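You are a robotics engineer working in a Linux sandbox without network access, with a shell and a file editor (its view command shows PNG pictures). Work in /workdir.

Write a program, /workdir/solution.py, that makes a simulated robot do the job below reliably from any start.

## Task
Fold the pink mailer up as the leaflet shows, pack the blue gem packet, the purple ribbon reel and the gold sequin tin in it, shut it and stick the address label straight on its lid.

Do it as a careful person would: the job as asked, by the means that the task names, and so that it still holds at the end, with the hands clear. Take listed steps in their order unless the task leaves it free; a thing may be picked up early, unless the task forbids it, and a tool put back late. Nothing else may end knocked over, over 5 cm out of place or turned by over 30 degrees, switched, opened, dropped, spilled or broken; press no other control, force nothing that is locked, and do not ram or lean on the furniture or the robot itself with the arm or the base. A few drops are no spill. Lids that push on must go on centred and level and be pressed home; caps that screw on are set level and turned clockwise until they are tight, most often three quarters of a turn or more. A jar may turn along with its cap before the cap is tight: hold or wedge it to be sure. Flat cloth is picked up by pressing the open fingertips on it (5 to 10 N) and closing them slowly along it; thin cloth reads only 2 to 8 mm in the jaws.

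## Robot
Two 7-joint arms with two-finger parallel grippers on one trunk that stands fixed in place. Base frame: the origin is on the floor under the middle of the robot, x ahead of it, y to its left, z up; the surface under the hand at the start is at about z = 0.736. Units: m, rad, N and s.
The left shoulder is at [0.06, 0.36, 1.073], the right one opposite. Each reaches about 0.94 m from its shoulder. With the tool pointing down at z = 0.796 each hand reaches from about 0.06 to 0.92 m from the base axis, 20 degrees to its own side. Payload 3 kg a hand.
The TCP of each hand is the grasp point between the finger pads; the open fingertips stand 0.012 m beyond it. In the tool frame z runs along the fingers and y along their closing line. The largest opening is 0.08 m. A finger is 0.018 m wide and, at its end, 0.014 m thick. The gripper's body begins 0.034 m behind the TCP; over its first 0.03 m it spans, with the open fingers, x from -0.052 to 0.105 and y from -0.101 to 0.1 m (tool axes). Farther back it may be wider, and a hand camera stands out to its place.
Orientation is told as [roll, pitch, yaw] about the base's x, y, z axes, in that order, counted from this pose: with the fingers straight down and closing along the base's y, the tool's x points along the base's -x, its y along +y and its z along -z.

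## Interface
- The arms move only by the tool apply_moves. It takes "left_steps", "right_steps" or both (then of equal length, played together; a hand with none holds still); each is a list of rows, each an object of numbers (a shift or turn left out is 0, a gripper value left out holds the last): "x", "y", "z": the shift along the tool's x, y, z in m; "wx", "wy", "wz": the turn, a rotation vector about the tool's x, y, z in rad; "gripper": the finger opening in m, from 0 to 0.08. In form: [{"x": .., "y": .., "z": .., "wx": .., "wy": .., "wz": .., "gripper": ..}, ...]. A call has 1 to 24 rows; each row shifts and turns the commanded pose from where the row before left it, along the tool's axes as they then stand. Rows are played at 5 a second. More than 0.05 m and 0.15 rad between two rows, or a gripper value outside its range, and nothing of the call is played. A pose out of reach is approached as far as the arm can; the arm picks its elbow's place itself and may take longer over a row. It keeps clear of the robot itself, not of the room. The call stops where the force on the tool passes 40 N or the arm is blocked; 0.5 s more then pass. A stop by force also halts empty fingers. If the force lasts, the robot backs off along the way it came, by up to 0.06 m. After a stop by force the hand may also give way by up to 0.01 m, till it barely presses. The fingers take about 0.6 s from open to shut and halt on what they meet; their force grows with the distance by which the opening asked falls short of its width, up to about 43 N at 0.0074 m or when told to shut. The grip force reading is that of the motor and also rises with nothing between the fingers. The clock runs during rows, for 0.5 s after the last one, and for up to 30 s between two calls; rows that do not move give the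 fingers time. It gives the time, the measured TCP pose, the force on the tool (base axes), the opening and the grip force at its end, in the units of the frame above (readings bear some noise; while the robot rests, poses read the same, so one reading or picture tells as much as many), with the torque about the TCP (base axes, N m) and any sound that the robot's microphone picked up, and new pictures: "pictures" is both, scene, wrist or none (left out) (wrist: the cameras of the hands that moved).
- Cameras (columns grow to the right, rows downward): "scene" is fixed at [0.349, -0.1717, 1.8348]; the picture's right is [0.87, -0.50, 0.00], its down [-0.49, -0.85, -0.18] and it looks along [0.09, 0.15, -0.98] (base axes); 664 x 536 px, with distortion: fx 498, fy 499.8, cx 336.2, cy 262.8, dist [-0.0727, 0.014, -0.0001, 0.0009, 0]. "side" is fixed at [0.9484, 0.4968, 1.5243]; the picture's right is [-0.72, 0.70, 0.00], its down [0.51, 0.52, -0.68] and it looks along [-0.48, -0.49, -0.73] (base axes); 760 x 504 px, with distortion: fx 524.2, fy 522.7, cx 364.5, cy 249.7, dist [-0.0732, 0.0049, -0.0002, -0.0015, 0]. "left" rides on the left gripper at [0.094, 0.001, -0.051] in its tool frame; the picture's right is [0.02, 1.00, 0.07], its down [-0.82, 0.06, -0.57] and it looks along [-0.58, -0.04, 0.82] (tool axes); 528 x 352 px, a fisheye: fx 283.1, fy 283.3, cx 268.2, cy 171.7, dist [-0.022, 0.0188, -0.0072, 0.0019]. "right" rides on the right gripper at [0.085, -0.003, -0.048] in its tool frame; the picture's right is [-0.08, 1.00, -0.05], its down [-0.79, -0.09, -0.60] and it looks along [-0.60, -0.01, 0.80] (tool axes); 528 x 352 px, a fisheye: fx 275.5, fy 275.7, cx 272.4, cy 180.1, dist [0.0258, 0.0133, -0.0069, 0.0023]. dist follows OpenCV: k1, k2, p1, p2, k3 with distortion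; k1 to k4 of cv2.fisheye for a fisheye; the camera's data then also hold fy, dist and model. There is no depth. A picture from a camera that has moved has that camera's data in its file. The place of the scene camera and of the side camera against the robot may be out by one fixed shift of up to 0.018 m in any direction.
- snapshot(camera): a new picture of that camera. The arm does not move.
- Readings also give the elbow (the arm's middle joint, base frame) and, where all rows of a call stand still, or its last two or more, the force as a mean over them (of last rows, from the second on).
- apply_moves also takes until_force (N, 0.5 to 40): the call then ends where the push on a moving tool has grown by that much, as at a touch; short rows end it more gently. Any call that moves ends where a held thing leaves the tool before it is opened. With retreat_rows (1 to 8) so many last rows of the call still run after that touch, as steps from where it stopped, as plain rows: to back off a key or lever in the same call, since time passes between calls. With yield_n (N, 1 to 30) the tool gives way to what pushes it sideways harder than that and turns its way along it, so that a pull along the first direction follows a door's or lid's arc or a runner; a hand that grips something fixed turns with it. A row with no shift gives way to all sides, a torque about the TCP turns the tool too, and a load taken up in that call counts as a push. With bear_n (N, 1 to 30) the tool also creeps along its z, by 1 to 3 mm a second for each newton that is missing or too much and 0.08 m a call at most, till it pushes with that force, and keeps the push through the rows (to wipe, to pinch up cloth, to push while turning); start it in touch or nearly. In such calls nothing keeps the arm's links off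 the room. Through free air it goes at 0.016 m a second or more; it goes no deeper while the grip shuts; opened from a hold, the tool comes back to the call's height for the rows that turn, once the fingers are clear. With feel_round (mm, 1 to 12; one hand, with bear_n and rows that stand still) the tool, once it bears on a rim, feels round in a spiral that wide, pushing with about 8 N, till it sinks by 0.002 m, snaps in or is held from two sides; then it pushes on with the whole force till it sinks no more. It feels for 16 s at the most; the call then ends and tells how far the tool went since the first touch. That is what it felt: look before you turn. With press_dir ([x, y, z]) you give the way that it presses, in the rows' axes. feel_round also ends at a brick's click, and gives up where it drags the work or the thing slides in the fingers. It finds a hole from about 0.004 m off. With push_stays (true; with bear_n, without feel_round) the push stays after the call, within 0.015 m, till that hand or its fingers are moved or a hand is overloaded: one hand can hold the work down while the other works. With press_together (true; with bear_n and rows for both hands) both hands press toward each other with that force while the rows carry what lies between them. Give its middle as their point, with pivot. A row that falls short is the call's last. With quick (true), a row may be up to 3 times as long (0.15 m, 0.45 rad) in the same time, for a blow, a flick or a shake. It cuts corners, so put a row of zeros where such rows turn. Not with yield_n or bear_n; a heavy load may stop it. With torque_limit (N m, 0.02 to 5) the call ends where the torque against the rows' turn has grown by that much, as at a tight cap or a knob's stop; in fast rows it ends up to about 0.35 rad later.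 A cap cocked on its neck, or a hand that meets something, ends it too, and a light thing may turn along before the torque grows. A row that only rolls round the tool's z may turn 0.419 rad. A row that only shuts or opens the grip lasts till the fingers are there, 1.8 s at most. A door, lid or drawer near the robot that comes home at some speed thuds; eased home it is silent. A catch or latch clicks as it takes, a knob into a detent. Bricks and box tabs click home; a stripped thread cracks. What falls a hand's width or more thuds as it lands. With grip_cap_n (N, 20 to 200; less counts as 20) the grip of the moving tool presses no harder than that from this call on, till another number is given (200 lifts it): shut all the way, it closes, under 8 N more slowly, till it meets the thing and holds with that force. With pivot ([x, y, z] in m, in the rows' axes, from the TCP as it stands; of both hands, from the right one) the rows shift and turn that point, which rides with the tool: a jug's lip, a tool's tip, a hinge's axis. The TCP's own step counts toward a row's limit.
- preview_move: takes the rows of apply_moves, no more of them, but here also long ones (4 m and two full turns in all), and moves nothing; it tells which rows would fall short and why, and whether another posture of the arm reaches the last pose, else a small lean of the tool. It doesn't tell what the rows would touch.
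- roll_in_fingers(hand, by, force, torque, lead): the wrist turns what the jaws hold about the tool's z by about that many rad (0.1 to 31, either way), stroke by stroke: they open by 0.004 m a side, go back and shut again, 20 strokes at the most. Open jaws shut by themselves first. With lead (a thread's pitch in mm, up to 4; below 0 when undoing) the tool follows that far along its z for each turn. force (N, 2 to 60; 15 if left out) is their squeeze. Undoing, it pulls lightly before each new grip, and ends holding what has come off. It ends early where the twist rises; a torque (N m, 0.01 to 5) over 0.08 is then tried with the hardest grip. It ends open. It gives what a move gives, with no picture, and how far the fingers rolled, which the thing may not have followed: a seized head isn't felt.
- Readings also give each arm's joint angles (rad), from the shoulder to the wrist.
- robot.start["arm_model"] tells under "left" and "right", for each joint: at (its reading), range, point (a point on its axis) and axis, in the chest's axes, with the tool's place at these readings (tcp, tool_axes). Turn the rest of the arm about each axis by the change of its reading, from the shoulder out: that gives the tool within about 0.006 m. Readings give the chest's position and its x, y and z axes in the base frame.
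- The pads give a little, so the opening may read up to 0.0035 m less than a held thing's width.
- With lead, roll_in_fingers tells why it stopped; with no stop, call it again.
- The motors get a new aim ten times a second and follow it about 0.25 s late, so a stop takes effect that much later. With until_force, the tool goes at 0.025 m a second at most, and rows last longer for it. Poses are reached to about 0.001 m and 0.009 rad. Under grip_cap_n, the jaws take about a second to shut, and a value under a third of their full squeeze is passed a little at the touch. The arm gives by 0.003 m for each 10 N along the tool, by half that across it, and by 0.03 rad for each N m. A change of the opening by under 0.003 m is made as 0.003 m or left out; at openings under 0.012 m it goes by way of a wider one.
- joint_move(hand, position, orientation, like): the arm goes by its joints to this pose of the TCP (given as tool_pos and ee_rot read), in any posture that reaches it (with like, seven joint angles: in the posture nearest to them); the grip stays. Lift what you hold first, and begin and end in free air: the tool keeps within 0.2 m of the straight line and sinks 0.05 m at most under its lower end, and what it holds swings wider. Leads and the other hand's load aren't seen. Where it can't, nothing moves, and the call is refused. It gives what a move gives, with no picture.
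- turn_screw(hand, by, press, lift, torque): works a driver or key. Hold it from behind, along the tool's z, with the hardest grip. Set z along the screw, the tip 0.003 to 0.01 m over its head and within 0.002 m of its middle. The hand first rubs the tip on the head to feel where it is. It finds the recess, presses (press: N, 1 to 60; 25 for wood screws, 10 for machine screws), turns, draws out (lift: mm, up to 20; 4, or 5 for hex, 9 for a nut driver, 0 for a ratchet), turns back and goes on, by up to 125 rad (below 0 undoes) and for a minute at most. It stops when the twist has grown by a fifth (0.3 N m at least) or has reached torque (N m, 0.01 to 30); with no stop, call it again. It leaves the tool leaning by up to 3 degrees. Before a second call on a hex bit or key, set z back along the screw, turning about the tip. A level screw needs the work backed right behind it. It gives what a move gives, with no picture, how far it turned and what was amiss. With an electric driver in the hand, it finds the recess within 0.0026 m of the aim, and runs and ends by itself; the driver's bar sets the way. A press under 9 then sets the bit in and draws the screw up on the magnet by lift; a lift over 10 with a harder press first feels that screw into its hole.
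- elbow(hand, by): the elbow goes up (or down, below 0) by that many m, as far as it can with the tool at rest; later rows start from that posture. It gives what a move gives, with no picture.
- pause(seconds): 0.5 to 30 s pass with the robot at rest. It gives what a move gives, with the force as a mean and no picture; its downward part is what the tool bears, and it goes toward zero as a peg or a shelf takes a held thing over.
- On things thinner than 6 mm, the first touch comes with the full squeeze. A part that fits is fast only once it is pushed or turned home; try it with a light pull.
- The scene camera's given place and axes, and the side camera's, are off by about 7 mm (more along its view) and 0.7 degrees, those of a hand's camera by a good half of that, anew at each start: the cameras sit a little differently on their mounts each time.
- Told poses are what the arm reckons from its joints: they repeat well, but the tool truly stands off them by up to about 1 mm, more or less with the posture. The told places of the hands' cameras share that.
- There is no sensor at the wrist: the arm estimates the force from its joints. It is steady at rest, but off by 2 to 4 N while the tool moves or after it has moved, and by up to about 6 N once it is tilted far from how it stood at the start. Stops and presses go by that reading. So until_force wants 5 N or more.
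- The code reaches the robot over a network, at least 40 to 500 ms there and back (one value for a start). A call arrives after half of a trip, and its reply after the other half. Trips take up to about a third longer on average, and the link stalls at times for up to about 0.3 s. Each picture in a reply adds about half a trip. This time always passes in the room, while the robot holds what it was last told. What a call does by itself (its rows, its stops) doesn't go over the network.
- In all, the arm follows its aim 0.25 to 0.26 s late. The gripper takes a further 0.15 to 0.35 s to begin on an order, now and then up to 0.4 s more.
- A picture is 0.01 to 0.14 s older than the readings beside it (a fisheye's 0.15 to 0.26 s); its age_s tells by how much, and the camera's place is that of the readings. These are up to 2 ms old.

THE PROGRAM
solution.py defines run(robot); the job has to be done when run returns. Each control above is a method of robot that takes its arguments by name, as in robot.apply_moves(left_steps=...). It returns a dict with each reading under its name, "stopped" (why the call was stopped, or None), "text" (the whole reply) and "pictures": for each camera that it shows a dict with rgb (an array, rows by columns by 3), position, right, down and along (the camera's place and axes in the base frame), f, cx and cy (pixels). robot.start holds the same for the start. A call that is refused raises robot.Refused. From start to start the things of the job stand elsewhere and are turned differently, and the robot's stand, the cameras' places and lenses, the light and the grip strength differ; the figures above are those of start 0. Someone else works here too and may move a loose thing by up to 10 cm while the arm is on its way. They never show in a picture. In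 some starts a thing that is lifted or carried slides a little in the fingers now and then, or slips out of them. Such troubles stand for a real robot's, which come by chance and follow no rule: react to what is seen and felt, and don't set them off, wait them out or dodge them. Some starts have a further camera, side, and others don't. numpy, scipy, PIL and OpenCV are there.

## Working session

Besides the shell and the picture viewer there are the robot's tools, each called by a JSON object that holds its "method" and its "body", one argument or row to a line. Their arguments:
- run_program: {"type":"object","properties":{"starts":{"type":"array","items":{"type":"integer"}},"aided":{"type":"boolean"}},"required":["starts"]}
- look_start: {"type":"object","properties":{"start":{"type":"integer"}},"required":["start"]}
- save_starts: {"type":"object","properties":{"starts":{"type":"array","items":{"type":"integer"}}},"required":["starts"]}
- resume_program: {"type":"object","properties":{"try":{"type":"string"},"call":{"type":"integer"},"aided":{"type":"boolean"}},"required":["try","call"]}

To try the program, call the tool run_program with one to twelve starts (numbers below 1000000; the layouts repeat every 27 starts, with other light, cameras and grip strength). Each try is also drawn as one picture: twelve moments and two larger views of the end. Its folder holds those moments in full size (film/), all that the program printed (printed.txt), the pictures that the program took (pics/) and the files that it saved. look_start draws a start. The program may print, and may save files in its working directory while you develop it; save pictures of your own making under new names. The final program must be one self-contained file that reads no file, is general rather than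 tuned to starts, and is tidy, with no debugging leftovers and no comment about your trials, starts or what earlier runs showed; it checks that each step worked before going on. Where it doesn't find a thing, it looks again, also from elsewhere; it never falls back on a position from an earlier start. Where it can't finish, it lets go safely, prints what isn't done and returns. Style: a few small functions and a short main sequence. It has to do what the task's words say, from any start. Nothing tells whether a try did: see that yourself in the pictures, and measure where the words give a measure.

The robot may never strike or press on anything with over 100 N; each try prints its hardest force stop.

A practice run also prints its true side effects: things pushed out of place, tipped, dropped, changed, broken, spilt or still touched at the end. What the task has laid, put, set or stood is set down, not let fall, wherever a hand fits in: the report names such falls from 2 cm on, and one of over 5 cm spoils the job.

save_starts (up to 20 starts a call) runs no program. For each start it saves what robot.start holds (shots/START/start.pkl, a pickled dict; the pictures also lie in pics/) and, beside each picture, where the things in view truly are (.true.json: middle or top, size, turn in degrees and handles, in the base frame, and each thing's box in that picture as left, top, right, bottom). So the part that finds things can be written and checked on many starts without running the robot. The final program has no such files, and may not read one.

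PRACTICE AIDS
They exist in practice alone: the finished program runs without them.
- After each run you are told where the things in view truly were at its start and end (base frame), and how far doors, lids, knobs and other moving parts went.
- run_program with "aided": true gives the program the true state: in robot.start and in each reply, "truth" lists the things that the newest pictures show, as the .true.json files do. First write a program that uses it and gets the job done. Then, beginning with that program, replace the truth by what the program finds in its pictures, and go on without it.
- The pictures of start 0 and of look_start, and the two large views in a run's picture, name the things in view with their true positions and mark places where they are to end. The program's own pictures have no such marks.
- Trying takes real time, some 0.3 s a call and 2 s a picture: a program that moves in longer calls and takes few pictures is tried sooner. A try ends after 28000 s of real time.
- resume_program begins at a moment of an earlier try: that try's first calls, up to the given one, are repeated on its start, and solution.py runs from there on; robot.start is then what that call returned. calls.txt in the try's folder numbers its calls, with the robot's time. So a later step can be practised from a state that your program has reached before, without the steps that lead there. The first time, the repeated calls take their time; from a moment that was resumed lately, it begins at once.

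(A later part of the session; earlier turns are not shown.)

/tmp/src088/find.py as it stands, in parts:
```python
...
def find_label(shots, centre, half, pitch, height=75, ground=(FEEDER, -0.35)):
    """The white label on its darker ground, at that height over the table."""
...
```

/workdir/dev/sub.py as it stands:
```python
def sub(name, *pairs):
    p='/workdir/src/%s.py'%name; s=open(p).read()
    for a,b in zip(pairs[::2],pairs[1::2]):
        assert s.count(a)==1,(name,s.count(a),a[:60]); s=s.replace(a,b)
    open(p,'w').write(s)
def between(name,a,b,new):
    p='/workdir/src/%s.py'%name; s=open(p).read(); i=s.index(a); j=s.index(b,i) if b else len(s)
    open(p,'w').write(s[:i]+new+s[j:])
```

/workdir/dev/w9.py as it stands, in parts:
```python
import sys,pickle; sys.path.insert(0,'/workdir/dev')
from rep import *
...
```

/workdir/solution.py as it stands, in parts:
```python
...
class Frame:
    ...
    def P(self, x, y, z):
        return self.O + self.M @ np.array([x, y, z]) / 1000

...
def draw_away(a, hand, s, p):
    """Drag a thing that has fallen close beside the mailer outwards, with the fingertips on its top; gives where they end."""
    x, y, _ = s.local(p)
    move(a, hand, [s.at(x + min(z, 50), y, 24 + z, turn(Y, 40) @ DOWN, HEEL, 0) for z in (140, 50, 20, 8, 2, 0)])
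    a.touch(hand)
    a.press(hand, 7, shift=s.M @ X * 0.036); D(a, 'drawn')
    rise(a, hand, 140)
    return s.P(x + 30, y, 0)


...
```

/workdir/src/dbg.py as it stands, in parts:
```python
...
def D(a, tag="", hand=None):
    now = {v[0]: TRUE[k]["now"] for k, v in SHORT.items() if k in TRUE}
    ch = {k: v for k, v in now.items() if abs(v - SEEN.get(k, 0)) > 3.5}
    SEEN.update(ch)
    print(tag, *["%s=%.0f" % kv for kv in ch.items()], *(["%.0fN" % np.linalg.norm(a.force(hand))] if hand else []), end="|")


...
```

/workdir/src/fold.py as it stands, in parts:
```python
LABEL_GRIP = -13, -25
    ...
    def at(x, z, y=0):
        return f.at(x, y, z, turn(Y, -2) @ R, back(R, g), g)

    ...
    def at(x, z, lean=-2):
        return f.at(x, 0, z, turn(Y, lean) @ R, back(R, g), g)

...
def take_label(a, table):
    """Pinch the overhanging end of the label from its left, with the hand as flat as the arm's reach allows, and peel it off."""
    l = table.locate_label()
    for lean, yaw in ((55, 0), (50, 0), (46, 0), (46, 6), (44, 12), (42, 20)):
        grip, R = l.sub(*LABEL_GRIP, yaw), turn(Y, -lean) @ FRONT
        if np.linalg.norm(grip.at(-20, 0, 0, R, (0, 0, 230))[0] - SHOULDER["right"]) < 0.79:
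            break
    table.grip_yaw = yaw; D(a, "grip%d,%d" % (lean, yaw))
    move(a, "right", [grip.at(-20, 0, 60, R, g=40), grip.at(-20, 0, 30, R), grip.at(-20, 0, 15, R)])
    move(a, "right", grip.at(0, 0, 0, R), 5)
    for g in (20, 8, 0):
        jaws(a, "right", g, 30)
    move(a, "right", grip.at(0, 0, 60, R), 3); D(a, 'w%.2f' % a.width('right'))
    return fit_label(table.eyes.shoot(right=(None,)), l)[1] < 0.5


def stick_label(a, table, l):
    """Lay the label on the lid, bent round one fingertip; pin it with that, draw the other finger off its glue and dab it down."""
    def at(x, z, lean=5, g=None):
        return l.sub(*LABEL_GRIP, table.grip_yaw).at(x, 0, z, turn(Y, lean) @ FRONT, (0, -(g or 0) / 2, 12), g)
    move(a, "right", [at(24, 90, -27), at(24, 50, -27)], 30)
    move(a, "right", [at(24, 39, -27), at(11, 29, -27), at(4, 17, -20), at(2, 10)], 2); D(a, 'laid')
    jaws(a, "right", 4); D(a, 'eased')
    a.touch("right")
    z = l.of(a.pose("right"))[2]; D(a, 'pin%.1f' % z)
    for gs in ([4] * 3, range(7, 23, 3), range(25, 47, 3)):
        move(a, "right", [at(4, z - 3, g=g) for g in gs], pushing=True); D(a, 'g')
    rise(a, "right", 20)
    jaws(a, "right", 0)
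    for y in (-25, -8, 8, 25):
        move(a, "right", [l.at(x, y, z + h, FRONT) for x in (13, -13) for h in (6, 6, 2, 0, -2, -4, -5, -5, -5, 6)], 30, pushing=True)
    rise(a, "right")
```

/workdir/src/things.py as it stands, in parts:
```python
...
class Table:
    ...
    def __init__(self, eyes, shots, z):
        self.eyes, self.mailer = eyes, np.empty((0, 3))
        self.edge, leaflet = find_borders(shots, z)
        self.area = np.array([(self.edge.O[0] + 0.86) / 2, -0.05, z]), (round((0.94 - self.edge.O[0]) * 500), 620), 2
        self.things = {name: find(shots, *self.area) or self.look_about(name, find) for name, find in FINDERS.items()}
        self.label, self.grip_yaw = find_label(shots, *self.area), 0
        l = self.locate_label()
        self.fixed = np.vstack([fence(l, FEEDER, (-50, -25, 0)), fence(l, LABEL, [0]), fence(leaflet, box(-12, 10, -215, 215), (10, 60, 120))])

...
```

{"method": "run_program", "body": {
  "starts": [79,31,49,62,23,2],
  "aided": true
}}

```text
start 79: the program ran to its end; ended at 125 s after 66 calls; force stops 0; side effects: none; picture: runs/089_start79/film.png
truly, at the start (base frame, m): pink mailer middle [0.627, -0.224, 0.743], turned -25.0 degrees; blue gem packet middle [0.692, 0.145, 0.749], turned -159.0 degrees; pink mailer inside top [0.628, -0.22, 0.744], turned -25.0 degrees; purple ribbon reel middle [0.751, 0.26, 0.749], turned 21.0 degrees; gold sequin tin middle [0.524, -0.493, 0.749], turned 1.0 degrees; address label middle [0.63, -0.501, 0.816], turned -116.0 degrees; pink mailer left lid wing middle [0.607, -0.034, 0.743], turned to 0.0 degrees (shut 90.0, open 0.0); pink mailer left back ear middle [0.564, -0.105, 0.743], turned to 0.0 degrees (shut 90.0, open 0.0); pink mailer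 left inner wall middle [0.459, -0.144, 0.743], turned to -0.0 degrees (shut 90.0, open 0.0); pink mailer left wall top middle [0.489, -0.158, 0.743], turned to -0.0 degrees (shut 90.0, open 0.0); pink mailer left outer wall middle [0.519, -0.172, 0.743], turned to -0.0 degrees (shut 90.0, open 0.0); pink mailer front wall middle [0.592, -0.297, 0.743], turned to 0.0 degrees (shut 90.0, open 0.0); pink mailer left front ear middle [0.495, -0.25, 0.743], turned to -0.0 degrees (shut 90.0, open 0.0); pink mailer lid middle [0.697, -0.077, 0.743], turned to -0.0 degrees (shut 90.0, open 0.0); pink mailer tuck flap middle [0.73, -0.008, 0.743], turned to -0.0 degrees (shut 90.0, open 0.0); label feeder middle [0.674, -0.522, 0.779], turned -116.0 degrees
truly, at the end (base frame, m): pink mailer middle [0.627, -0.225, 0.743], turned -25.0 degrees; blue gem packet middle [0.692, 0.145, 0.749], turned -159.0 degrees; pink mailer inside top [0.629, -0.221, 0.744], turned -25.0 degrees; purple ribbon reel middle [0.751, 0.26, 0.749], turned 21.0 degrees; gold sequin tin middle [0.524, -0.493, 0.749], turned 1.0 degrees; address label middle [0.628, -0.22, 0.744], turned -89.0 degrees; pink mailer back wall middle [0.662, -0.15, 0.743], turned to 0.0 degrees (shut 90.0, open 0.0); pink mailer right outer wall middle [0.735, -0.275, 0.743], turned to 0.1 degrees (shut 90.0, open 0.0); pink mailer front wall middle [0.593, -0.299, 0.743], turned to 0.1 degrees (shut 90.0, open 0.0); pink mailer right back ear middle [0.759, -0.197, 0.743], turned to 0.0 degrees (shut 90.0, open 0.0); pink mailer left back ear middle [0.564, -0.107, 0.743], turned to 0.0 degrees (shut 90.0, open 0.0); pink mailer left outer wall middle [0.52, -0.175, 0.743], turned to 0.1 degrees (shut 90.0, open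 0.0); pink mailer right front ear middle [0.691, -0.343, 0.743], turned to 0.0 degrees (shut 90.0, open 0.0); pink mailer right wall top middle [0.766, -0.289, 0.743], turned to -0.0 degrees (shut 90.0, open 0.0); pink mailer lid middle [0.696, -0.078, 0.743], turned to -0.0 degrees (shut 90.0, open 0.0); pink mailer left front ear middle [0.496, -0.253, 0.743], turned to 0.0 degrees (shut 90.0, open 0.0)
truly, parts that move: pink mailer left lid wing turns from 90 (shut) to 0 (open) degrees: 0 at the start, 0 to 0 on the way, 0 at the end; pink mailer left back ear turns from 90 (shut) to 0 (open) degrees: 0 at the start, 0 to 0 on the way, 0 at the end; pink mailer left inner wall turns from 90 (shut) to 0 (open) degrees: -0 at the start, -0 to -0 on the way, -0 at the end; pink mailer left wall top turns from 90 (shut) to 0 (open) degrees: -0 at the start, -0 to -0 on the way, -0 at the end; pink mailer left outer wall turns from 90 (shut) to 0 (open) degrees: -0 at the start, -0 to 0.1 on the way, 0.1 at the end; pink mailer front wall turns from 90 (shut) to 0 (open) degrees: 0 at the start, 0 to 0.1 on the way, 0.1 at the end; pink mailer left front ear turns from 90 (shut) to 0 (open) degrees: -0 at the start, -0 to -0 on the way, 0 at the end; pink mailer lid turns from 90 (shut) to 0 (open) degrees: -0 at the start, -0 to -0 on the way, -0 at the end
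grip55,0|w0.40|laid (-1 2 12) t17 y0|eased (-3 1 12) t16 y1|pin2.0 (-3 2 10) t0 y0|g (-3 2 10) t0 y0|g (-4 1 1) t0 y1|g (-4 1 1) t0 y1|end (-4 1 -0) t0 y1|

start 31: the program ran to its end; ended at 121 s after 67 calls; force stops 0; side effects: none; picture: runs/089_start31/film.png
truly, at the start (base frame, m): pink mailer middle [0.491, -0.016, 0.741], turned -90.0 degrees; blue gem packet middle [0.458, 0.375, 0.748], turned 4.0 degrees; pink mailer inside top [0.495, -0.016, 0.742], turned -90.0 degrees; purple ribbon reel middle [0.432, 0.299, 0.748], turned 99.0 degrees; gold sequin tin middle [0.336, -0.346, 0.747], turned 60.0 degrees; address label middle [0.581, -0.362, 0.815], turned -58.0 degrees; label feeder middle [0.622, -0.336, 0.777], turned -58.0 degrees; pink mailer left inner wall middle [0.493, 0.17, 0.741], turned to -0.0 degrees (shut 90.0, open 0.0); pink mailer left wall top middle [0.493, 0.137, 0.741], turned to -0.0 degrees (shut 90.0, open 0.0); pink mailer left outer wall middle [0.492, 0.103, 0.741], turned to -0.0 degrees (shut 90.0, open 0.0); pink mailer left back ear middle [0.573, 0.091, 0.741], turned to 0.0 degrees (shut 90.0, open 0.0); pink mailer right lid wing middle [0.653, -0.117, 0.741], turned to 0.0 degrees (shut 90.0, open 0.0); pink mailer right back ear middle [0.571, -0.124, 0.741], turned to 0.0 degrees (shut 90.0, open 0.0); pink mailer right inner wall middle [0.49, -0.202, 0.741], turned to -0.0 degrees (shut 90.0, open 0.0); pink mailer left lid wing middle [0.655, 0.082, 0.741], turned to 0.0 degrees (shut 90.0, open 0.0); pink mailer left front ear middle [0.412, 0.092, 0.741], turned to -0.0 degrees (shut 90.0, open 0.0)
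truly, at the end (base frame, m): pink mailer middle [0.491, -0.017, 0.741], turned -90.0 degrees; blue gem packet middle [0.458, 0.375, 0.748], turned 4.0 degrees; pink mailer inside top [0.495, -0.017, 0.742], turned -90.0 degrees; purple ribbon reel middle [0.432, 0.299, 0.748], turned 99.0 degrees; gold sequin tin middle [0.336, -0.346, 0.747], turned 60.0 degrees; address label middle [0.494, -0.014, 0.743], turned -90.0 degrees; pink mailer back wall middle [0.573, -0.017, 0.741], turned to 0.0 degrees (shut 90.0, open 0.0); pink mailer front wall middle [0.409, -0.016, 0.741], turned to 0.0 degrees (shut 90.0, open 0.0); pink mailer left outer wall middle [0.491, 0.102, 0.741], turned to 0.1 degrees (shut 90.0, open 0.0); pink mailer left back ear middle [0.571, 0.091, 0.741], turned to 0.0 degrees (shut 90.0, open 0.0); pink mailer right back ear middle [0.571, -0.124, 0.741], turned to 0.0 degrees (shut 90.0, open 0.0); pink mailer right outer wall middle [0.49, -0.136, 0.741], turned to 0.1 degrees (shut 90.0, open 0.0); pink mailer lid middle [0.653, -0.017, 0.741], turned to -0.0 degrees (shut 90.0, open 0.0); pink mailer left front ear middle [0.41, 0.091, 0.741], turned to 0.0 degrees (shut 90.0, open 0.0); pink mailer left wall top middle [0.491, 0.136, 0.741], turned to -0.0 degrees (shut 90.0, open 0.0); pink mailer right front ear middle [0.41, -0.124, 0.741], turned to 0.0 degrees (shut 90.0, open 0.0)
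truly, parts that move: pink mailer left inner wall turns from 90 (shut) to 0 (open) degrees: -0 at the start, -0 to -0 on the way, -0 at the end; pink mailer left wall top turns from 90 (shut) to 0 (open) degrees: -0 at the start, -0 to -0 on the way, -0 at the end; pink mailer left outer wall turns from 90 (shut) to 0 (open) degrees: -0 at the start, -0 to 0.1 on the way, 0.1 at the end; pink mailer left back ear turns from 90 (shut) to 0 (open) degrees: 0 at the start, 0 to 0 on the way, 0 at the end; pink mailer right lid wing turns from 90 (shut) to 0 (open) degrees: 0 at the start, 0 to 0 on the way, 0 at the end; pink mailer right back ear turns from 90 (shut) to 0 (open) degrees: 0 at the start, 0 to 0 on the way, 0 at the end; pink mailer right inner wall turns from 90 (shut) to 0 (open) degrees: -0 at the start, -0 to -0 on the way, -0 at the end; pink mailer left lid wing turns from 90 (shut) to 0 (open) degrees: 0 at the start, 0 to 0 on the way, 0 at the end
grip55,0|w0.20|laid (-1 4 12) t16 y0|eased (1 5 12) t14 y2|pin1.7 (-2 4 9) t0 y0|g (-2 4 9) t0 y0|g (-0 3 1) t0 y0|g (-0 3 0) t0 y0|end (-2 3 0) t0 y0|

start 49: the program ran to its end; ended at 135 s after 68 calls; force stops 0; side effects: none; picture: runs/089_start49/film.png
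truly, at the start (base frame, m): pink mailer middle [0.549, -0.122, 0.75], turned 93.0 degrees; blue gem packet middle [0.385, -0.317, 0.757], turned -76.0 degrees; pink mailer inside top [0.545, -0.122, 0.752], turned 93.0 degrees; purple ribbon reel middle [0.508, 0.287, 0.756], turned 122.0 degrees; gold sequin tin middle [0.424, 0.106, 0.757], turned 107.0 degrees; address label middle [0.589, -0.413, 0.824], turned -70.0 degrees; pink mailer right inner wall middle [0.538, 0.063, 0.75], turned to -0.0 degrees (shut 90.0, open 0.0); pink mailer right wall top middle [0.54, 0.03, 0.75], turned to -0.0 degrees (shut 90.0, open 0.0); pink mailer right outer wall middle [0.542, -0.003, 0.75], turned to -0.0 degrees (shut 90.0, open 0.0); label feeder middle [0.635, -0.397, 0.786], turned -70.0 degrees; pink mailer right front ear middle [0.623, -0.01, 0.75], turned to -0.0 degrees (shut 90.0, open 0.0); pink mailer right back ear middle [0.462, -0.02, 0.75], turned to 0.0 degrees (shut 90.0, open 0.0); pink mailer left inner wall middle [0.56, -0.308, 0.75], turned to -0.0 degrees (shut 90.0, open 0.0); pink mailer left wall top middle [0.558, -0.275, 0.75], turned to -0.0 degrees (shut 90.0, open 0.0); pink mailer left outer wall middle [0.556, -0.241, 0.75], turned to -0.0 degrees (shut 90.0, open 0.0); pink mailer left back ear middle [0.475, -0.234, 0.75], turned to 0.0 degrees (shut 90.0, open 0.0)
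truly, at the end (base frame, m): pink mailer middle [0.546, -0.121, 0.75], turned 94.0 degrees; blue gem packet middle [0.385, -0.317, 0.757], turned -76.0 degrees; pink mailer inside top [0.542, -0.122, 0.752], turned 94.0 degrees; purple ribbon reel middle [0.508, 0.287, 0.756], turned 122.0 degrees; gold sequin tin middle [0.424, 0.106, 0.757], turned 107.0 degrees; address label middle [0.546, -0.12, 0.752], turned -89.0 degrees; pink mailer front wall middle [0.627, -0.115, 0.75], turned to 0.0 degrees (shut 90.0, open 0.0); pink mailer right front ear middle [0.618, -0.008, 0.75], turned to 0.0 degrees (shut 90.0, open 0.0); pink mailer back wall middle [0.464, -0.128, 0.75], turned to 0.0 degrees (shut 90.0, open 0.0); pink mailer right outer wall middle [0.537, -0.003, 0.75], turned to 0.0 degrees (shut 90.0, open 0.0); pink mailer left front ear middle [0.634, -0.223, 0.75], turned to 0.0 degrees (shut 90.0, open 0.0); pink mailer left outer wall middle [0.555, -0.24, 0.75], turned to 0.0 degrees (shut 90.0, open 0.0); pink mailer right wall top middle [0.535, 0.031, 0.75], turned to -0.0 degrees (shut 90.0, open 0.0); pink mailer right back ear middle [0.458, -0.02, 0.75], turned to 0.0 degrees (shut 90.0, open 0.0); pink mailer left back ear middle [0.474, -0.235, 0.75], turned to 0.0 degrees (shut 90.0, open 0.0); pink mailer left wall top middle [0.557, -0.274, 0.75], turned to -0.0 degrees (shut 90.0, open 0.0)
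truly, parts that move: pink mailer right inner wall turns from 90 (shut) to 0 (open) degrees: -0 at the start, -0 to -0 on the way, 0 at the end; pink mailer right wall top turns from 90 (shut) to 0 (open) degrees: -0 at the start, -0 to -0 on the way, -0 at the end; pink mailer right outer wall turns from 90 (shut) to 0 (open) degrees: -0 at the start, -0 to -0 on the way, 0 at the end; pink mailer right front ear turns from 90 (shut) to 0 (open) degrees: -0 at the start, -0 to -0 on the way, 0 at the end; pink mailer right back ear turns from 90 (shut) to 0 (open) degrees: 0 at the start, 0 to 0 on the way, 0 at the end; pink mailer left inner wall turns from 90 (shut) to 0 (open) degrees: -0 at the start, -0 to -0 on the way, -0 at the end; pink mailer left wall top turns from 90 (shut) to 0 (open) degrees: -0 at the start, -0 to -0 on the way, -0 at the end; pink mailer left outer wall turns from 90 (shut) to 0 (open) degrees: -0 at the start, -0 to -0 on the way, 0 at the end
grip55,0|w0.30|laid (-3 -0 11) t12 y0|eased (-1 1 11) t12 y1|pin5.5 (-4 -3 11) t0 y1|g (-3 -2 9) t0 y1|g (-3 -2 0) t0 y1|g (-3 -3 0) t0 y1|end (-3 -3 0) t0 y1|

start 62: the program ran to its end; ended at 121 s after 66 calls; force stops 0; side effects: none; picture: runs/089_start62/film.png
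truly, at the start (base frame, m): pink mailer middle [0.582, -0.005, 0.732], turned -111.0 degrees; blue gem packet middle [0.469, 0.192, 0.738], turned -4.0 degrees; pink mailer inside top [0.586, -0.007, 0.733], turned -111.0 degrees; purple ribbon reel middle [0.511, 0.264, 0.738], turned 86.0 degrees; gold sequin tin middle [0.788, -0.188, 0.738], turned -133.0 degrees; address label middle [0.516, -0.506, 0.806], turned -68.0 degrees; pink mailer right inner wall middle [0.515, -0.178, 0.732], turned to -0.0 degrees (shut 90.0, open 0.0); pink mailer right wall top middle [0.527, -0.148, 0.732], turned to -0.0 degrees (shut 90.0, open 0.0); pink mailer right back ear middle [0.618, -0.134, 0.732], turned to 0.0 degrees (shut 90.0, open 0.0); pink mailer right outer wall middle [0.539, -0.116, 0.732], turned to -0.0 degrees (shut 90.0, open 0.0); pink mailer right lid wing middle [0.698, -0.156, 0.732], turned to 0.0 degrees (shut 90.0, open 0.0); pink mailer left inner wall middle [0.649, 0.168, 0.732], turned to -0.0 degrees (shut 90.0, open 0.0); pink mailer left front ear middle [0.546, 0.124, 0.732], turned to -0.0 degrees (shut 90.0, open 0.0); pink mailer right front ear middle [0.468, -0.076, 0.732], turned to -0.0 degrees (shut 90.0, open 0.0); pink mailer left wall top middle [0.637, 0.137, 0.732], turned to -0.0 degrees (shut 90.0, open 0.0); pink mailer left outer wall middle [0.625, 0.106, 0.732], turned to -0.0 degrees (shut 90.0, open 0.0)
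truly, at the end (base frame, m): pink mailer middle [0.584, -0.006, 0.732], turned -111.0 degrees; blue gem packet middle [0.469, 0.192, 0.738], turned -4.0 degrees; pink mailer inside top [0.588, -0.007, 0.734], turned -111.0 degrees; purple ribbon reel middle [0.511, 0.264, 0.738], turned 86.0 degrees; gold sequin tin middle [0.788, -0.188, 0.738], turned -133.0 degrees; address label middle [0.587, -0.001, 0.734], turned -90.0 degrees; pink mailer back wall middle [0.661, -0.034, 0.732], turned to 0.0 degrees (shut 90.0, open 0.0); pink mailer left outer wall middle [0.626, 0.106, 0.732], turned to 0.1 degrees (shut 90.0, open 0.0); pink mailer front wall middle [0.508, 0.023, 0.732], turned to 0.2 degrees (shut 90.0, open 0.0); pink mailer left back ear middle [0.697, 0.067, 0.732], turned to 0.0 degrees (shut 90.0, open 0.0); pink mailer left front ear middle [0.547, 0.123, 0.732], turned to 0.0 degrees (shut 90.0, open 0.0); pink mailer left wall top middle [0.638, 0.138, 0.732], turned to -0.0 degrees (shut 90.0, open 0.0); pink mailer right outer wall middle [0.542, -0.117, 0.732], turned to 0.2 degrees (shut 90.0, open 0.0); pink mailer right back ear middle [0.622, -0.134, 0.732], turned to 0.0 degrees (shut 90.0, open 0.0); pink mailer lid middle [0.736, -0.063, 0.732], turned to -0.0 degrees (shut 90.0, open 0.0); pink mailer right front ear middle [0.471, -0.078, 0.732], turned to 0.0 degrees (shut 90.0, open 0.0)
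truly, parts that move: pink mailer right inner wall turns from 90 (shut) to 0 (open) degrees: -0 at the start, -0 to -0 on the way, -0 at the end; pink mailer right wall top turns from 90 (shut) to 0 (open) degrees: -0 at the start, -0 to -0 on the way, -0 at the end; pink mailer right back ear turns from 90 (shut) to 0 (open) degrees: 0 at the start, 0 to 0 on the way, 0 at the end; pink mailer right outer wall turns from 90 (shut) to 0 (open) degrees: -0 at the start, -0 to 0.2 on the way, 0.2 at the end; pink mailer right lid wing turns from 90 (shut) to 0 (open) degrees: 0 at the start, 0 to 0 on the way, 0 at the end; pink mailer left inner wall turns from 90 (shut) to 0 (open) degrees: -0 at the start, -0 to -0 on the way, -0 at the end; pink mailer left front ear turns from 90 (shut) to 0 (open) degrees: -0 at the start, -0 to -0 on the way, 0 at the end; pink mailer right front ear turns from 90 (shut) to 0 (open) degrees: -0 at the start, -0 to -0 on the way, 0 at the end
grip55,0|w0.30|laid (-1 3 12) t12 y0|eased (-1 3 13) t14 y-2|pin1.8 (-3 3 10) t0 y0|g (-3 3 10) t0 y0|g (-2 3 4) t0 y0|g (-2 4 2) t0 y0|end (-4 5 1) t0 y0|

start 23: the program ran to its end; ended at 143 s after 66 calls; force stops 0; side effects: none; picture: runs/089_start23/film.png
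truly, at the start (base frame, m): pink mailer middle [0.573, 0.062, 0.749], turned -37.0 degrees; blue gem packet middle [0.681, 0.338, 0.755], turned -20.0 degrees; pink mailer inside top [0.575, 0.065, 0.75], turned -37.0 degrees; purple ribbon reel middle [0.501, -0.261, 0.755], turned 35.0 degrees; gold sequin tin middle [0.543, 0.379, 0.755], turned 124.0 degrees; address label middle [0.724, -0.194, 0.823], turned -112.0 degrees; pink mailer right front ear middle [0.611, -0.067, 0.749], turned to -0.0 degrees (shut 90.0, open 0.0); pink mailer left lid wing middle [0.591, 0.252, 0.749], turned to 0.0 degrees (shut 90.0, open 0.0); pink mailer front wall middle [0.524, -0.003, 0.749], turned to 0.0 degrees (shut 90.0, open 0.0); pink mailer left back ear middle [0.535, 0.191, 0.749], turned to 0.0 degrees (shut 90.0, open 0.0); pink mailer right outer wall middle [0.668, -0.009, 0.749], turned to -0.0 degrees (shut 90.0, open 0.0); pink mailer right wall top middle [0.695, -0.029, 0.749], turned to -0.0 degrees (shut 90.0, open 0.0); pink mailer right inner wall middle [0.722, -0.049, 0.749], turned to -0.0 degrees (shut 90.0, open 0.0); pink mailer left inner wall middle [0.424, 0.174, 0.749], turned to -0.0 degrees (shut 90.0, open 0.0); pink mailer left wall top middle [0.451, 0.154, 0.749], turned to -0.0 degrees (shut 90.0, open 0.0); label feeder middle [0.768, -0.212, 0.785], turned -112.0 degrees
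truly, at the end (base frame, m): pink mailer middle [0.575, 0.058, 0.749], turned -36.0 degrees; blue gem packet middle [0.681, 0.338, 0.755], turned -20.0 degrees; pink mailer inside top [0.577, 0.061, 0.75], turned -36.0 degrees; purple ribbon reel middle [0.501, -0.261, 0.755], turned 35.0 degrees; gold sequin tin middle [0.543, 0.379, 0.755], turned 124.0 degrees; address label middle [0.578, 0.068, 0.751], turned -77.0 degrees; pink mailer back wall middle [0.623, 0.124, 0.749], turned to 0.0 degrees (shut 90.0, open 0.0); pink mailer front wall middle [0.526, -0.007, 0.749], turned to 0.0 degrees (shut 90.0, open 0.0); pink mailer right back ear middle [0.709, 0.059, 0.749], turned to 0.0 degrees (shut 90.0, open 0.0); pink mailer right outer wall middle [0.67, -0.013, 0.749], turned to 0.0 degrees (shut 90.0, open 0.0); pink mailer left back ear middle [0.536, 0.187, 0.749], turned to 0.0 degrees (shut 90.0, open 0.0); pink mailer left outer wall middle [0.479, 0.129, 0.749], turned to 0.0 degrees (shut 90.0, open 0.0); pink mailer lid middle [0.671, 0.189, 0.749], turned to -0.0 degrees (shut 90.0, open 0.0); pink mailer right front ear middle [0.613, -0.07, 0.749], turned to 0.0 degrees (shut 90.0, open 0.0); pink mailer right wall top middle [0.697, -0.033, 0.749], turned to 0.0 degrees (shut 90.0, open 0.0); pink mailer left front ear middle [0.44, 0.057, 0.749], turned to 0.0 degrees (shut 90.0, open 0.0)
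truly, parts that move: pink mailer right front ear turns from 90 (shut) to 0 (open) degrees: -0 at the start, -0 to -0 on the way, 0 at the end; pink mailer left lid wing turns from 90 (shut) to 0 (open) degrees: 0 at the start, 0 to 0 on the way, 0 at the end; pink mailer front wall turns from 90 (shut) to 0 (open) degrees: 0 at the start, 0 to 0 on the way, 0 at the end; pink mailer left back ear turns from 90 (shut) to 0 (open) degrees: 0 at the start, 0 to 0 on the way, 0 at the end; pink mailer right outer wall turns from 90 (shut) to 0 (open) degrees: -0 at the start, -0 to -0 on the way, 0 at the end; pink mailer right wall top turns from 90 (shut) to 0 (open) degrees: -0 at the start, -0 to -0 on the way, 0 at the end; pink mailer right inner wall turns from 90 (shut) to 0 (open) degrees: -0 at the start, -0 to -0 on the way, -0 at the end; pink mailer left inner wall turns from 90 (shut) to 0 (open) degrees: -0 at the start, -0 to -0 on the way, 0 at the end
grip44,12|w0.30|laid (-7 3 13) t7 y12|eased (-9 6 13) t17 y13|pin4.9 (-10 6 10) t3 y13|g (-9 6 10) t3 y13|g (-9 4 1) t0 y13|g (-6 5 1) t0 y13|end (-6 5 1) t0 y13|

start 2: the program ran to its end; ended at 118 s after 70 calls; force stops 0; side effects: none; picture: runs/089_start2/film.png
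truly, at the start (base frame, m): pink mailer middle [0.506, -0.231, 0.746], turned 161.0 degrees; blue gem packet middle [0.562, 0.224, 0.752], turned 79.0 degrees; pink mailer inside top [0.505, -0.235, 0.747], turned 161.0 degrees; purple ribbon reel middle [0.425, -0.556, 0.752], turned 132.0 degrees; gold sequin tin middle [0.519, 0.124, 0.753], turned 39.0 degrees; address label middle [0.528, -0.514, 0.819], turned -91.0 degrees; pink mailer tuck flap middle [0.429, -0.457, 0.746], turned to -0.0 degrees (shut 90.0, open 0.0); pink mailer lid middle [0.454, -0.385, 0.746], turned to -0.0 degrees (shut 90.0, open 0.0); label feeder middle [0.576, -0.515, 0.782], turned -91.0 degrees; pink mailer right lid wing middle [0.36, -0.353, 0.746], turned to 0.0 degrees (shut 90.0, open 0.0); pink mailer left lid wing middle [0.548, -0.417, 0.746], turned to 0.0 degrees (shut 90.0, open 0.0); pink mailer back wall middle [0.48, -0.309, 0.746], turned to -0.0 degrees (shut 90.0, open 0.0); pink mailer right back ear middle [0.378, -0.273, 0.746], turned to 0.0 degrees (shut 90.0, open 0.0); pink mailer left back ear middle [0.582, -0.342, 0.746], turned to 0.0 degrees (shut 90.0, open 0.0); pink mailer front wall middle [0.532, -0.154, 0.746], turned to 0.0 degrees (shut 90.0, open 0.0); pink mailer left front ear middle [0.633, -0.189, 0.746], turned to -0.0 degrees (shut 90.0, open 0.0)
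truly, at the end (base frame, m): pink mailer middle [0.506, -0.231, 0.746], turned 161.0 degrees; blue gem packet middle [0.562, 0.224, 0.752], turned 79.0 degrees; pink mailer inside top [0.505, -0.235, 0.747], turned 161.0 degrees; purple ribbon reel middle [0.425, -0.556, 0.752], turned 132.0 degrees; gold sequin tin middle [0.519, 0.124, 0.753], turned 39.0 degrees; address label middle [0.505, -0.226, 0.748], turned -89.0 degrees; pink mailer front wall middle [0.532, -0.154, 0.746], turned to 0.0 degrees (shut 90.0, open 0.0); pink mailer left outer wall middle [0.619, -0.269, 0.746], turned to 0.0 degrees (shut 90.0, open 0.0); pink mailer back wall middle [0.48, -0.309, 0.746], turned to 0.0 degrees (shut 90.0, open 0.0); pink mailer left front ear middle [0.634, -0.189, 0.746], turned to 0.0 degrees (shut 90.0, open 0.0); pink mailer left back ear middle [0.582, -0.342, 0.746], turned to 0.0 degrees (shut 90.0, open 0.0); pink mailer left wall top middle [0.651, -0.28, 0.746], turned to -0.0 degrees (shut 90.0, open 0.0); pink mailer right outer wall middle [0.393, -0.194, 0.746], turned to 0.0 degrees (shut 90.0, open 0.0); pink mailer right front ear middle [0.43, -0.121, 0.746], turned to 0.0 degrees (shut 90.0, open 0.0); pink mailer right back ear middle [0.379, -0.274, 0.746], turned to 0.0 degrees (shut 90.0, open 0.0); pink mailer left inner wall middle [0.682, -0.291, 0.746], turned to -0.0 degrees (shut 90.0, open 0.0)
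truly, parts that move: pink mailer tuck flap turns from 90 (shut) to 0 (open) degrees: -0 at the start, -0 to -0 on the way, -0 at the end; pink mailer lid turns from 90 (shut) to 0 (open) degrees: -0 at the start, -0 to -0 on the way, 0 at the end; pink mailer right lid wing turns from 90 (shut) to 0 (open) degrees: 0 at the start, 0 to 0 on the way, 0 at the end; pink mailer left lid wing turns from 90 (shut) to 0 (open) degrees: 0 at the start, 0 to 0 on the way, 0 at the end; pink mailer back wall turns from 90 (shut) to 0 (open) degrees: -0 at the start, -0 to -0 on the way, 0 at the end; pink mailer right back ear turns from 90 (shut) to 0 (open) degrees: 0 at the start, 0 to 0 on the way, 0 at the end; pink mailer left back ear turns from 90 (shut) to 0 (open) degrees: 0 at the start, 0 to 0 on the way, 0 at the end; pink mailer front wall turns from 90 (shut) to 0 (open) degrees: 0 at the start, 0 to 0 on the way, 0 at the end
grip55,0|w0.20|laid (-3 -1 12) t14 y0|eased (-4 0 12) t13 y2|pin5.7 (-5 0 10) t0 y1|g (-4 0 10) t0 y1|g (-4 -1 4) t0 y1|g (-4 -1 1) t0 y1|end (-4 -1 1) t0 y1|
```

```bash
cd /workdir && python3 - <<'E'
import sys; sys.path.insert(0,'/workdir/dev')
from sub import *
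sub('fold','l.sub(*LABEL_GRIP, table.grip_yaw).at','l.sub(*LABEL_GRIP).at',
'''    table.grip_yaw = yaw; D(a, "grip%d,%d" % (lean, yaw))
''','',
'[at(24, 90, -27), at(24, 50, -27)]','[at(27, 90, -27), at(27, 50, -27)]',
'[at(24, 39, -27), at(11, 29, -27), at(4, 17, -20), at(2, 10)]','[at(27, 39, -27), at(14, 29, -27), at(7, 17, -20), at(5, 10)]',
'at(4, z - 3, g=g)','at(7, z - 3, g=g)', "; D(a, 'laid')","","; D(a, 'eased')","","; D(a, 'g')","")
sub('things','self.label, self.grip_yaw = find_label(shots, *self.area), 0','self.label = find_label(shots, *self.area)')
E
./mk e5
```

```text
(no output)
```

{"method": "resume_program", "body": {
  "try": "088_start53",
  "call": 420,
  "aided": true
}}

```text
start 53: the program ran to its end; ended at 1408 s after 241 calls; force stops 3, the hardest at 40 N; side effects: none; picture: runs/090_start53/film.png
truly, at the start (base frame, m): pink mailer middle [0.509, -0.113, 0.746], turned -70.0 degrees; blue gem packet middle [0.58, 0.213, 0.753], turned 66.0 degrees; pink mailer inside top [0.513, -0.111, 0.747], turned -70.0 degrees; purple ribbon reel middle [0.35, 0.027, 0.753], turned -116.0 degrees; gold sequin tin middle [0.324, -0.468, 0.753], turned -24.0 degrees; address label middle [0.577, -0.4, 0.82], turned -112.0 degrees; label feeder middle [0.622, -0.418, 0.782], turned -112.0 degrees; pink mailer right front ear middle [0.469, -0.241, 0.746], turned to -0.0 degrees (shut 90.0, open 0.0); pink mailer left inner wall middle [0.447, 0.062, 0.746], turned to -0.0 degrees (shut 90.0, open 0.0); pink mailer left wall top middle [0.458, 0.031, 0.746], turned to -0.0 degrees (shut 90.0, open 0.0); pink mailer right inner wall middle [0.571, -0.288, 0.746], turned to -0.0 degrees (shut 90.0, open 0.0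); pink mailer left outer wall middle [0.47, -0.001, 0.746], turned to -0.0 degrees (shut 90.0, open 0.0); pink mailer right wall top middle [0.56, -0.257, 0.746], turned to -0.0 degrees (shut 90.0, open 0.0); pink mailer left front ear middle [0.398, -0.038, 0.746], turned to -0.0 degrees (shut 90.0, open 0.0); pink mailer right outer wall middle [0.549, -0.225, 0.746], turned to -0.0 degrees (shut 90.0, open 0.0); pink mailer left back ear middle [0.549, 0.015, 0.746], turned to 0.0 degrees (shut 90.0, open 0.0)
truly, at the end (base frame, m): pink mailer middle [0.508, 0.04, 0.746], turned -91.0 degrees; blue gem packet middle [0.508, 0.011, 0.756], turned -2.0 degrees; pink mailer inside top [0.512, 0.04, 0.747], turned -91.0 degrees; purple ribbon reel middle [0.51, 0.073, 0.756], turned -137.0 degrees; gold sequin tin middle [0.507, 0.018, 0.772], turned -27.0 degrees; address label middle [0.508, 0.02, 0.806], turned -92.0 degrees; label feeder middle [0.622, -0.418, 0.782], turned -112.0 degrees; pink mailer right wall top middle [0.506, -0.045, 0.807], turned to 87.9 degrees (shut 90.0, open 0.0); pink mailer left wall top middle [0.51, 0.125, 0.807], turned to 90.2 degrees (shut 90.0, open 0.0); pink mailer right outer wall middle [0.506, -0.048, 0.777], turned to 89.5 degrees (shut 90.0, open 0.0); pink mailer right back ear middle [0.535, -0.046, 0.775], turned to 89.5 degrees (shut 90.0, open 0.0); pink mailer right inner wall middle [0.506, -0.041, 0.778], turned to 91.5 degrees (shut 90.0, open 0.0); pink mailer right lid wing middle [0.508, -0.036, 0.782], turned to 92.6 degrees (shut 90.0, open 0.0); pink mailer right front ear middle [0.477, -0.044, 0.775], turned to 89.4 degrees (shut 90.0, open 0.0); pink mailer left outer wall middle [0.51, 0.129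, 0.777], turned to 89.5 degrees (shut 90.0, open 0.0); pink mailer left inner wall middle [0.51, 0.121, 0.777], turned to 89.1 degrees (shut 90.0, open 0.0)
truly, parts that move: pink mailer right front ear turns from 90 (shut) to 0 (open) degrees: -0 at the start, -56.2 to 150 on the way, 89.4 at the end; pink mailer left inner wall turns from 90 (shut) to 0 (open) degrees: -0 at the start, -0 to 138.5 on the way, 89.1 at the end; pink mailer left wall top turns from 90 (shut) to 0 (open) degrees: -0 at the start, -2.3 to 92.1 on the way, 90.2 at the end; pink mailer right inner wall turns from 90 (shut) to 0 (open) degrees: -0 at the start, -0 to 137.8 on the way, 91.5 at the end; pink mailer left outer wall turns from 90 (shut) to 0 (open) degrees: -0 at the start, -0.2 to 90.5 on the way, 89.5 at the end; pink mailer right wall top turns from 90 (shut) to 0 (open) degrees: -0 at the start, -0 to 89.7 on the way, 87.9 at the end; pink mailer left front ear turns from 90 (shut) to 0 (open) degrees: -0 at the start, -56.2 to 153.7 on the way, 89.4 at the end; pink mailer right outer wall turns from 90 (shut) to 0 (open) degrees: -0 at the start, -0 to 90.4 on the way, 89.5 at the end
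[!420 heard: thud | stopped in row 24 (left hand): the held thing left the tool; the c] drawn|drawn|[!454 stopped in row 8 (left hand): F 40 N] drawn|gem packet w43.7|down1.8|
# rib @488: ribbon reel w47.7|down2.9|
# seq @517: sequin tin w47.7|down9.4|
# wing l @546: wing lid=-7 lw=159|> lw=95|<562 -1,2,0.8><568 1,2,0.2>
# wing r @568: <575 -0,2,-0.2>wing rw=156|> rw=93|<585 1,2,0.1>
# tuck @585: bent lid=-17 tuck=82|> lid=-4 tuck=48|<596 0,3,0.1>
# shut @596: over tuck=87| lid=17 tuck=115| lid=28 7N|[!602 left tool]  lid=61 9N| lid=84 tuck=94 11N|press lid=92 tuck=88|press|
# label @615: w0.40|pin0.8 B=91|
END [0.508, 0.04, 0.746] -91.0 ('cket', [29, 1, 10], 0) ('reel', [-33, 1, 10], 0) (' tin', [22, -1, 26], 0) ('abel', [20, 0, 60], 3) -1.0 lw=94
```

```bash
cd /workdir && python3 - <<'E'
import json,numpy as np
from scipy.spatial.transform import Rotation as Rot
L=[json.loads(l) for l in open('runs/090_start53/log.txt')]; T={}
for i,(n,kw,r) in enumerate(L[:470]):
    T.update({t['name']:t for t in r.get('truth') or []})
    if i>420 and ('bear_n' in kw or 'until_force' in kw):
        m=T['pink mailer']; M=Rot.from_euler('z',m['yaw'],degrees=True).as_matrix(); t=T['blue gem packet']
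        R=Rot.from_euler('xyz',r['left_ee_rot']).as_matrix()@np.diag([-1,1,-1]); tip=r['left_tool_pos']+R@np.array([-9,0,12])/1e3
        print(i,[k for k in kw if 'steps' not in k][0],np.round(M.T@(tip-m['centre'])*1e3),np.round(M.T@(np.array(t['centre'])-m['centre'])*1e3),t['yaw']-m['yaw'],t['tilt'],np.round(r['left_ft_force']),(r['stopped'] or '')[:60])
E
```

```text
436 until_force [-120.    0.   15.] [-120.   -1.    7.] 89.0 0 [-2.  1.  2.] stopped in row 8 (left hand): the force on the tool changed 
437 bear_n [-155.    1.   15.] [-155.   -1.    6.] 89.0 0 [-2. -3.  7.] 
445 until_force [-155.   -0.   15.] [-155.   -1.    7.] 89.0 0 [-2.  0.  1.] stopped in row 7 (left hand): the force on the tool changed 
446 bear_n [-190.    0.   15.] [-190.   -1.    6.] 89.0 0 [-2. -2.  5.] 
454 until_force [-191.    1.   15.] [-190.   -4.    7.] 90.0 0 [-3.  1.  2.] stopped in row 8 (left hand): the force on the tool passed i
455 bear_n [-225.    2.   15.] [-224.   -3.    6.] 90.0 0 [-3. -3.  8.] 
```

```bash
cd /workdir && python3 - <<'E'
import sys; sys.path.insert(0,'/workdir/dev')
from sub import *
sub('things','s.P(x + 30, y, 0)','s.P(x + 36, y, 0)')
E
./mk; rm -rf /tmp/src091; cp -r src /tmp/src091; grep -c _play2 solution.py
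```

```text
0
```

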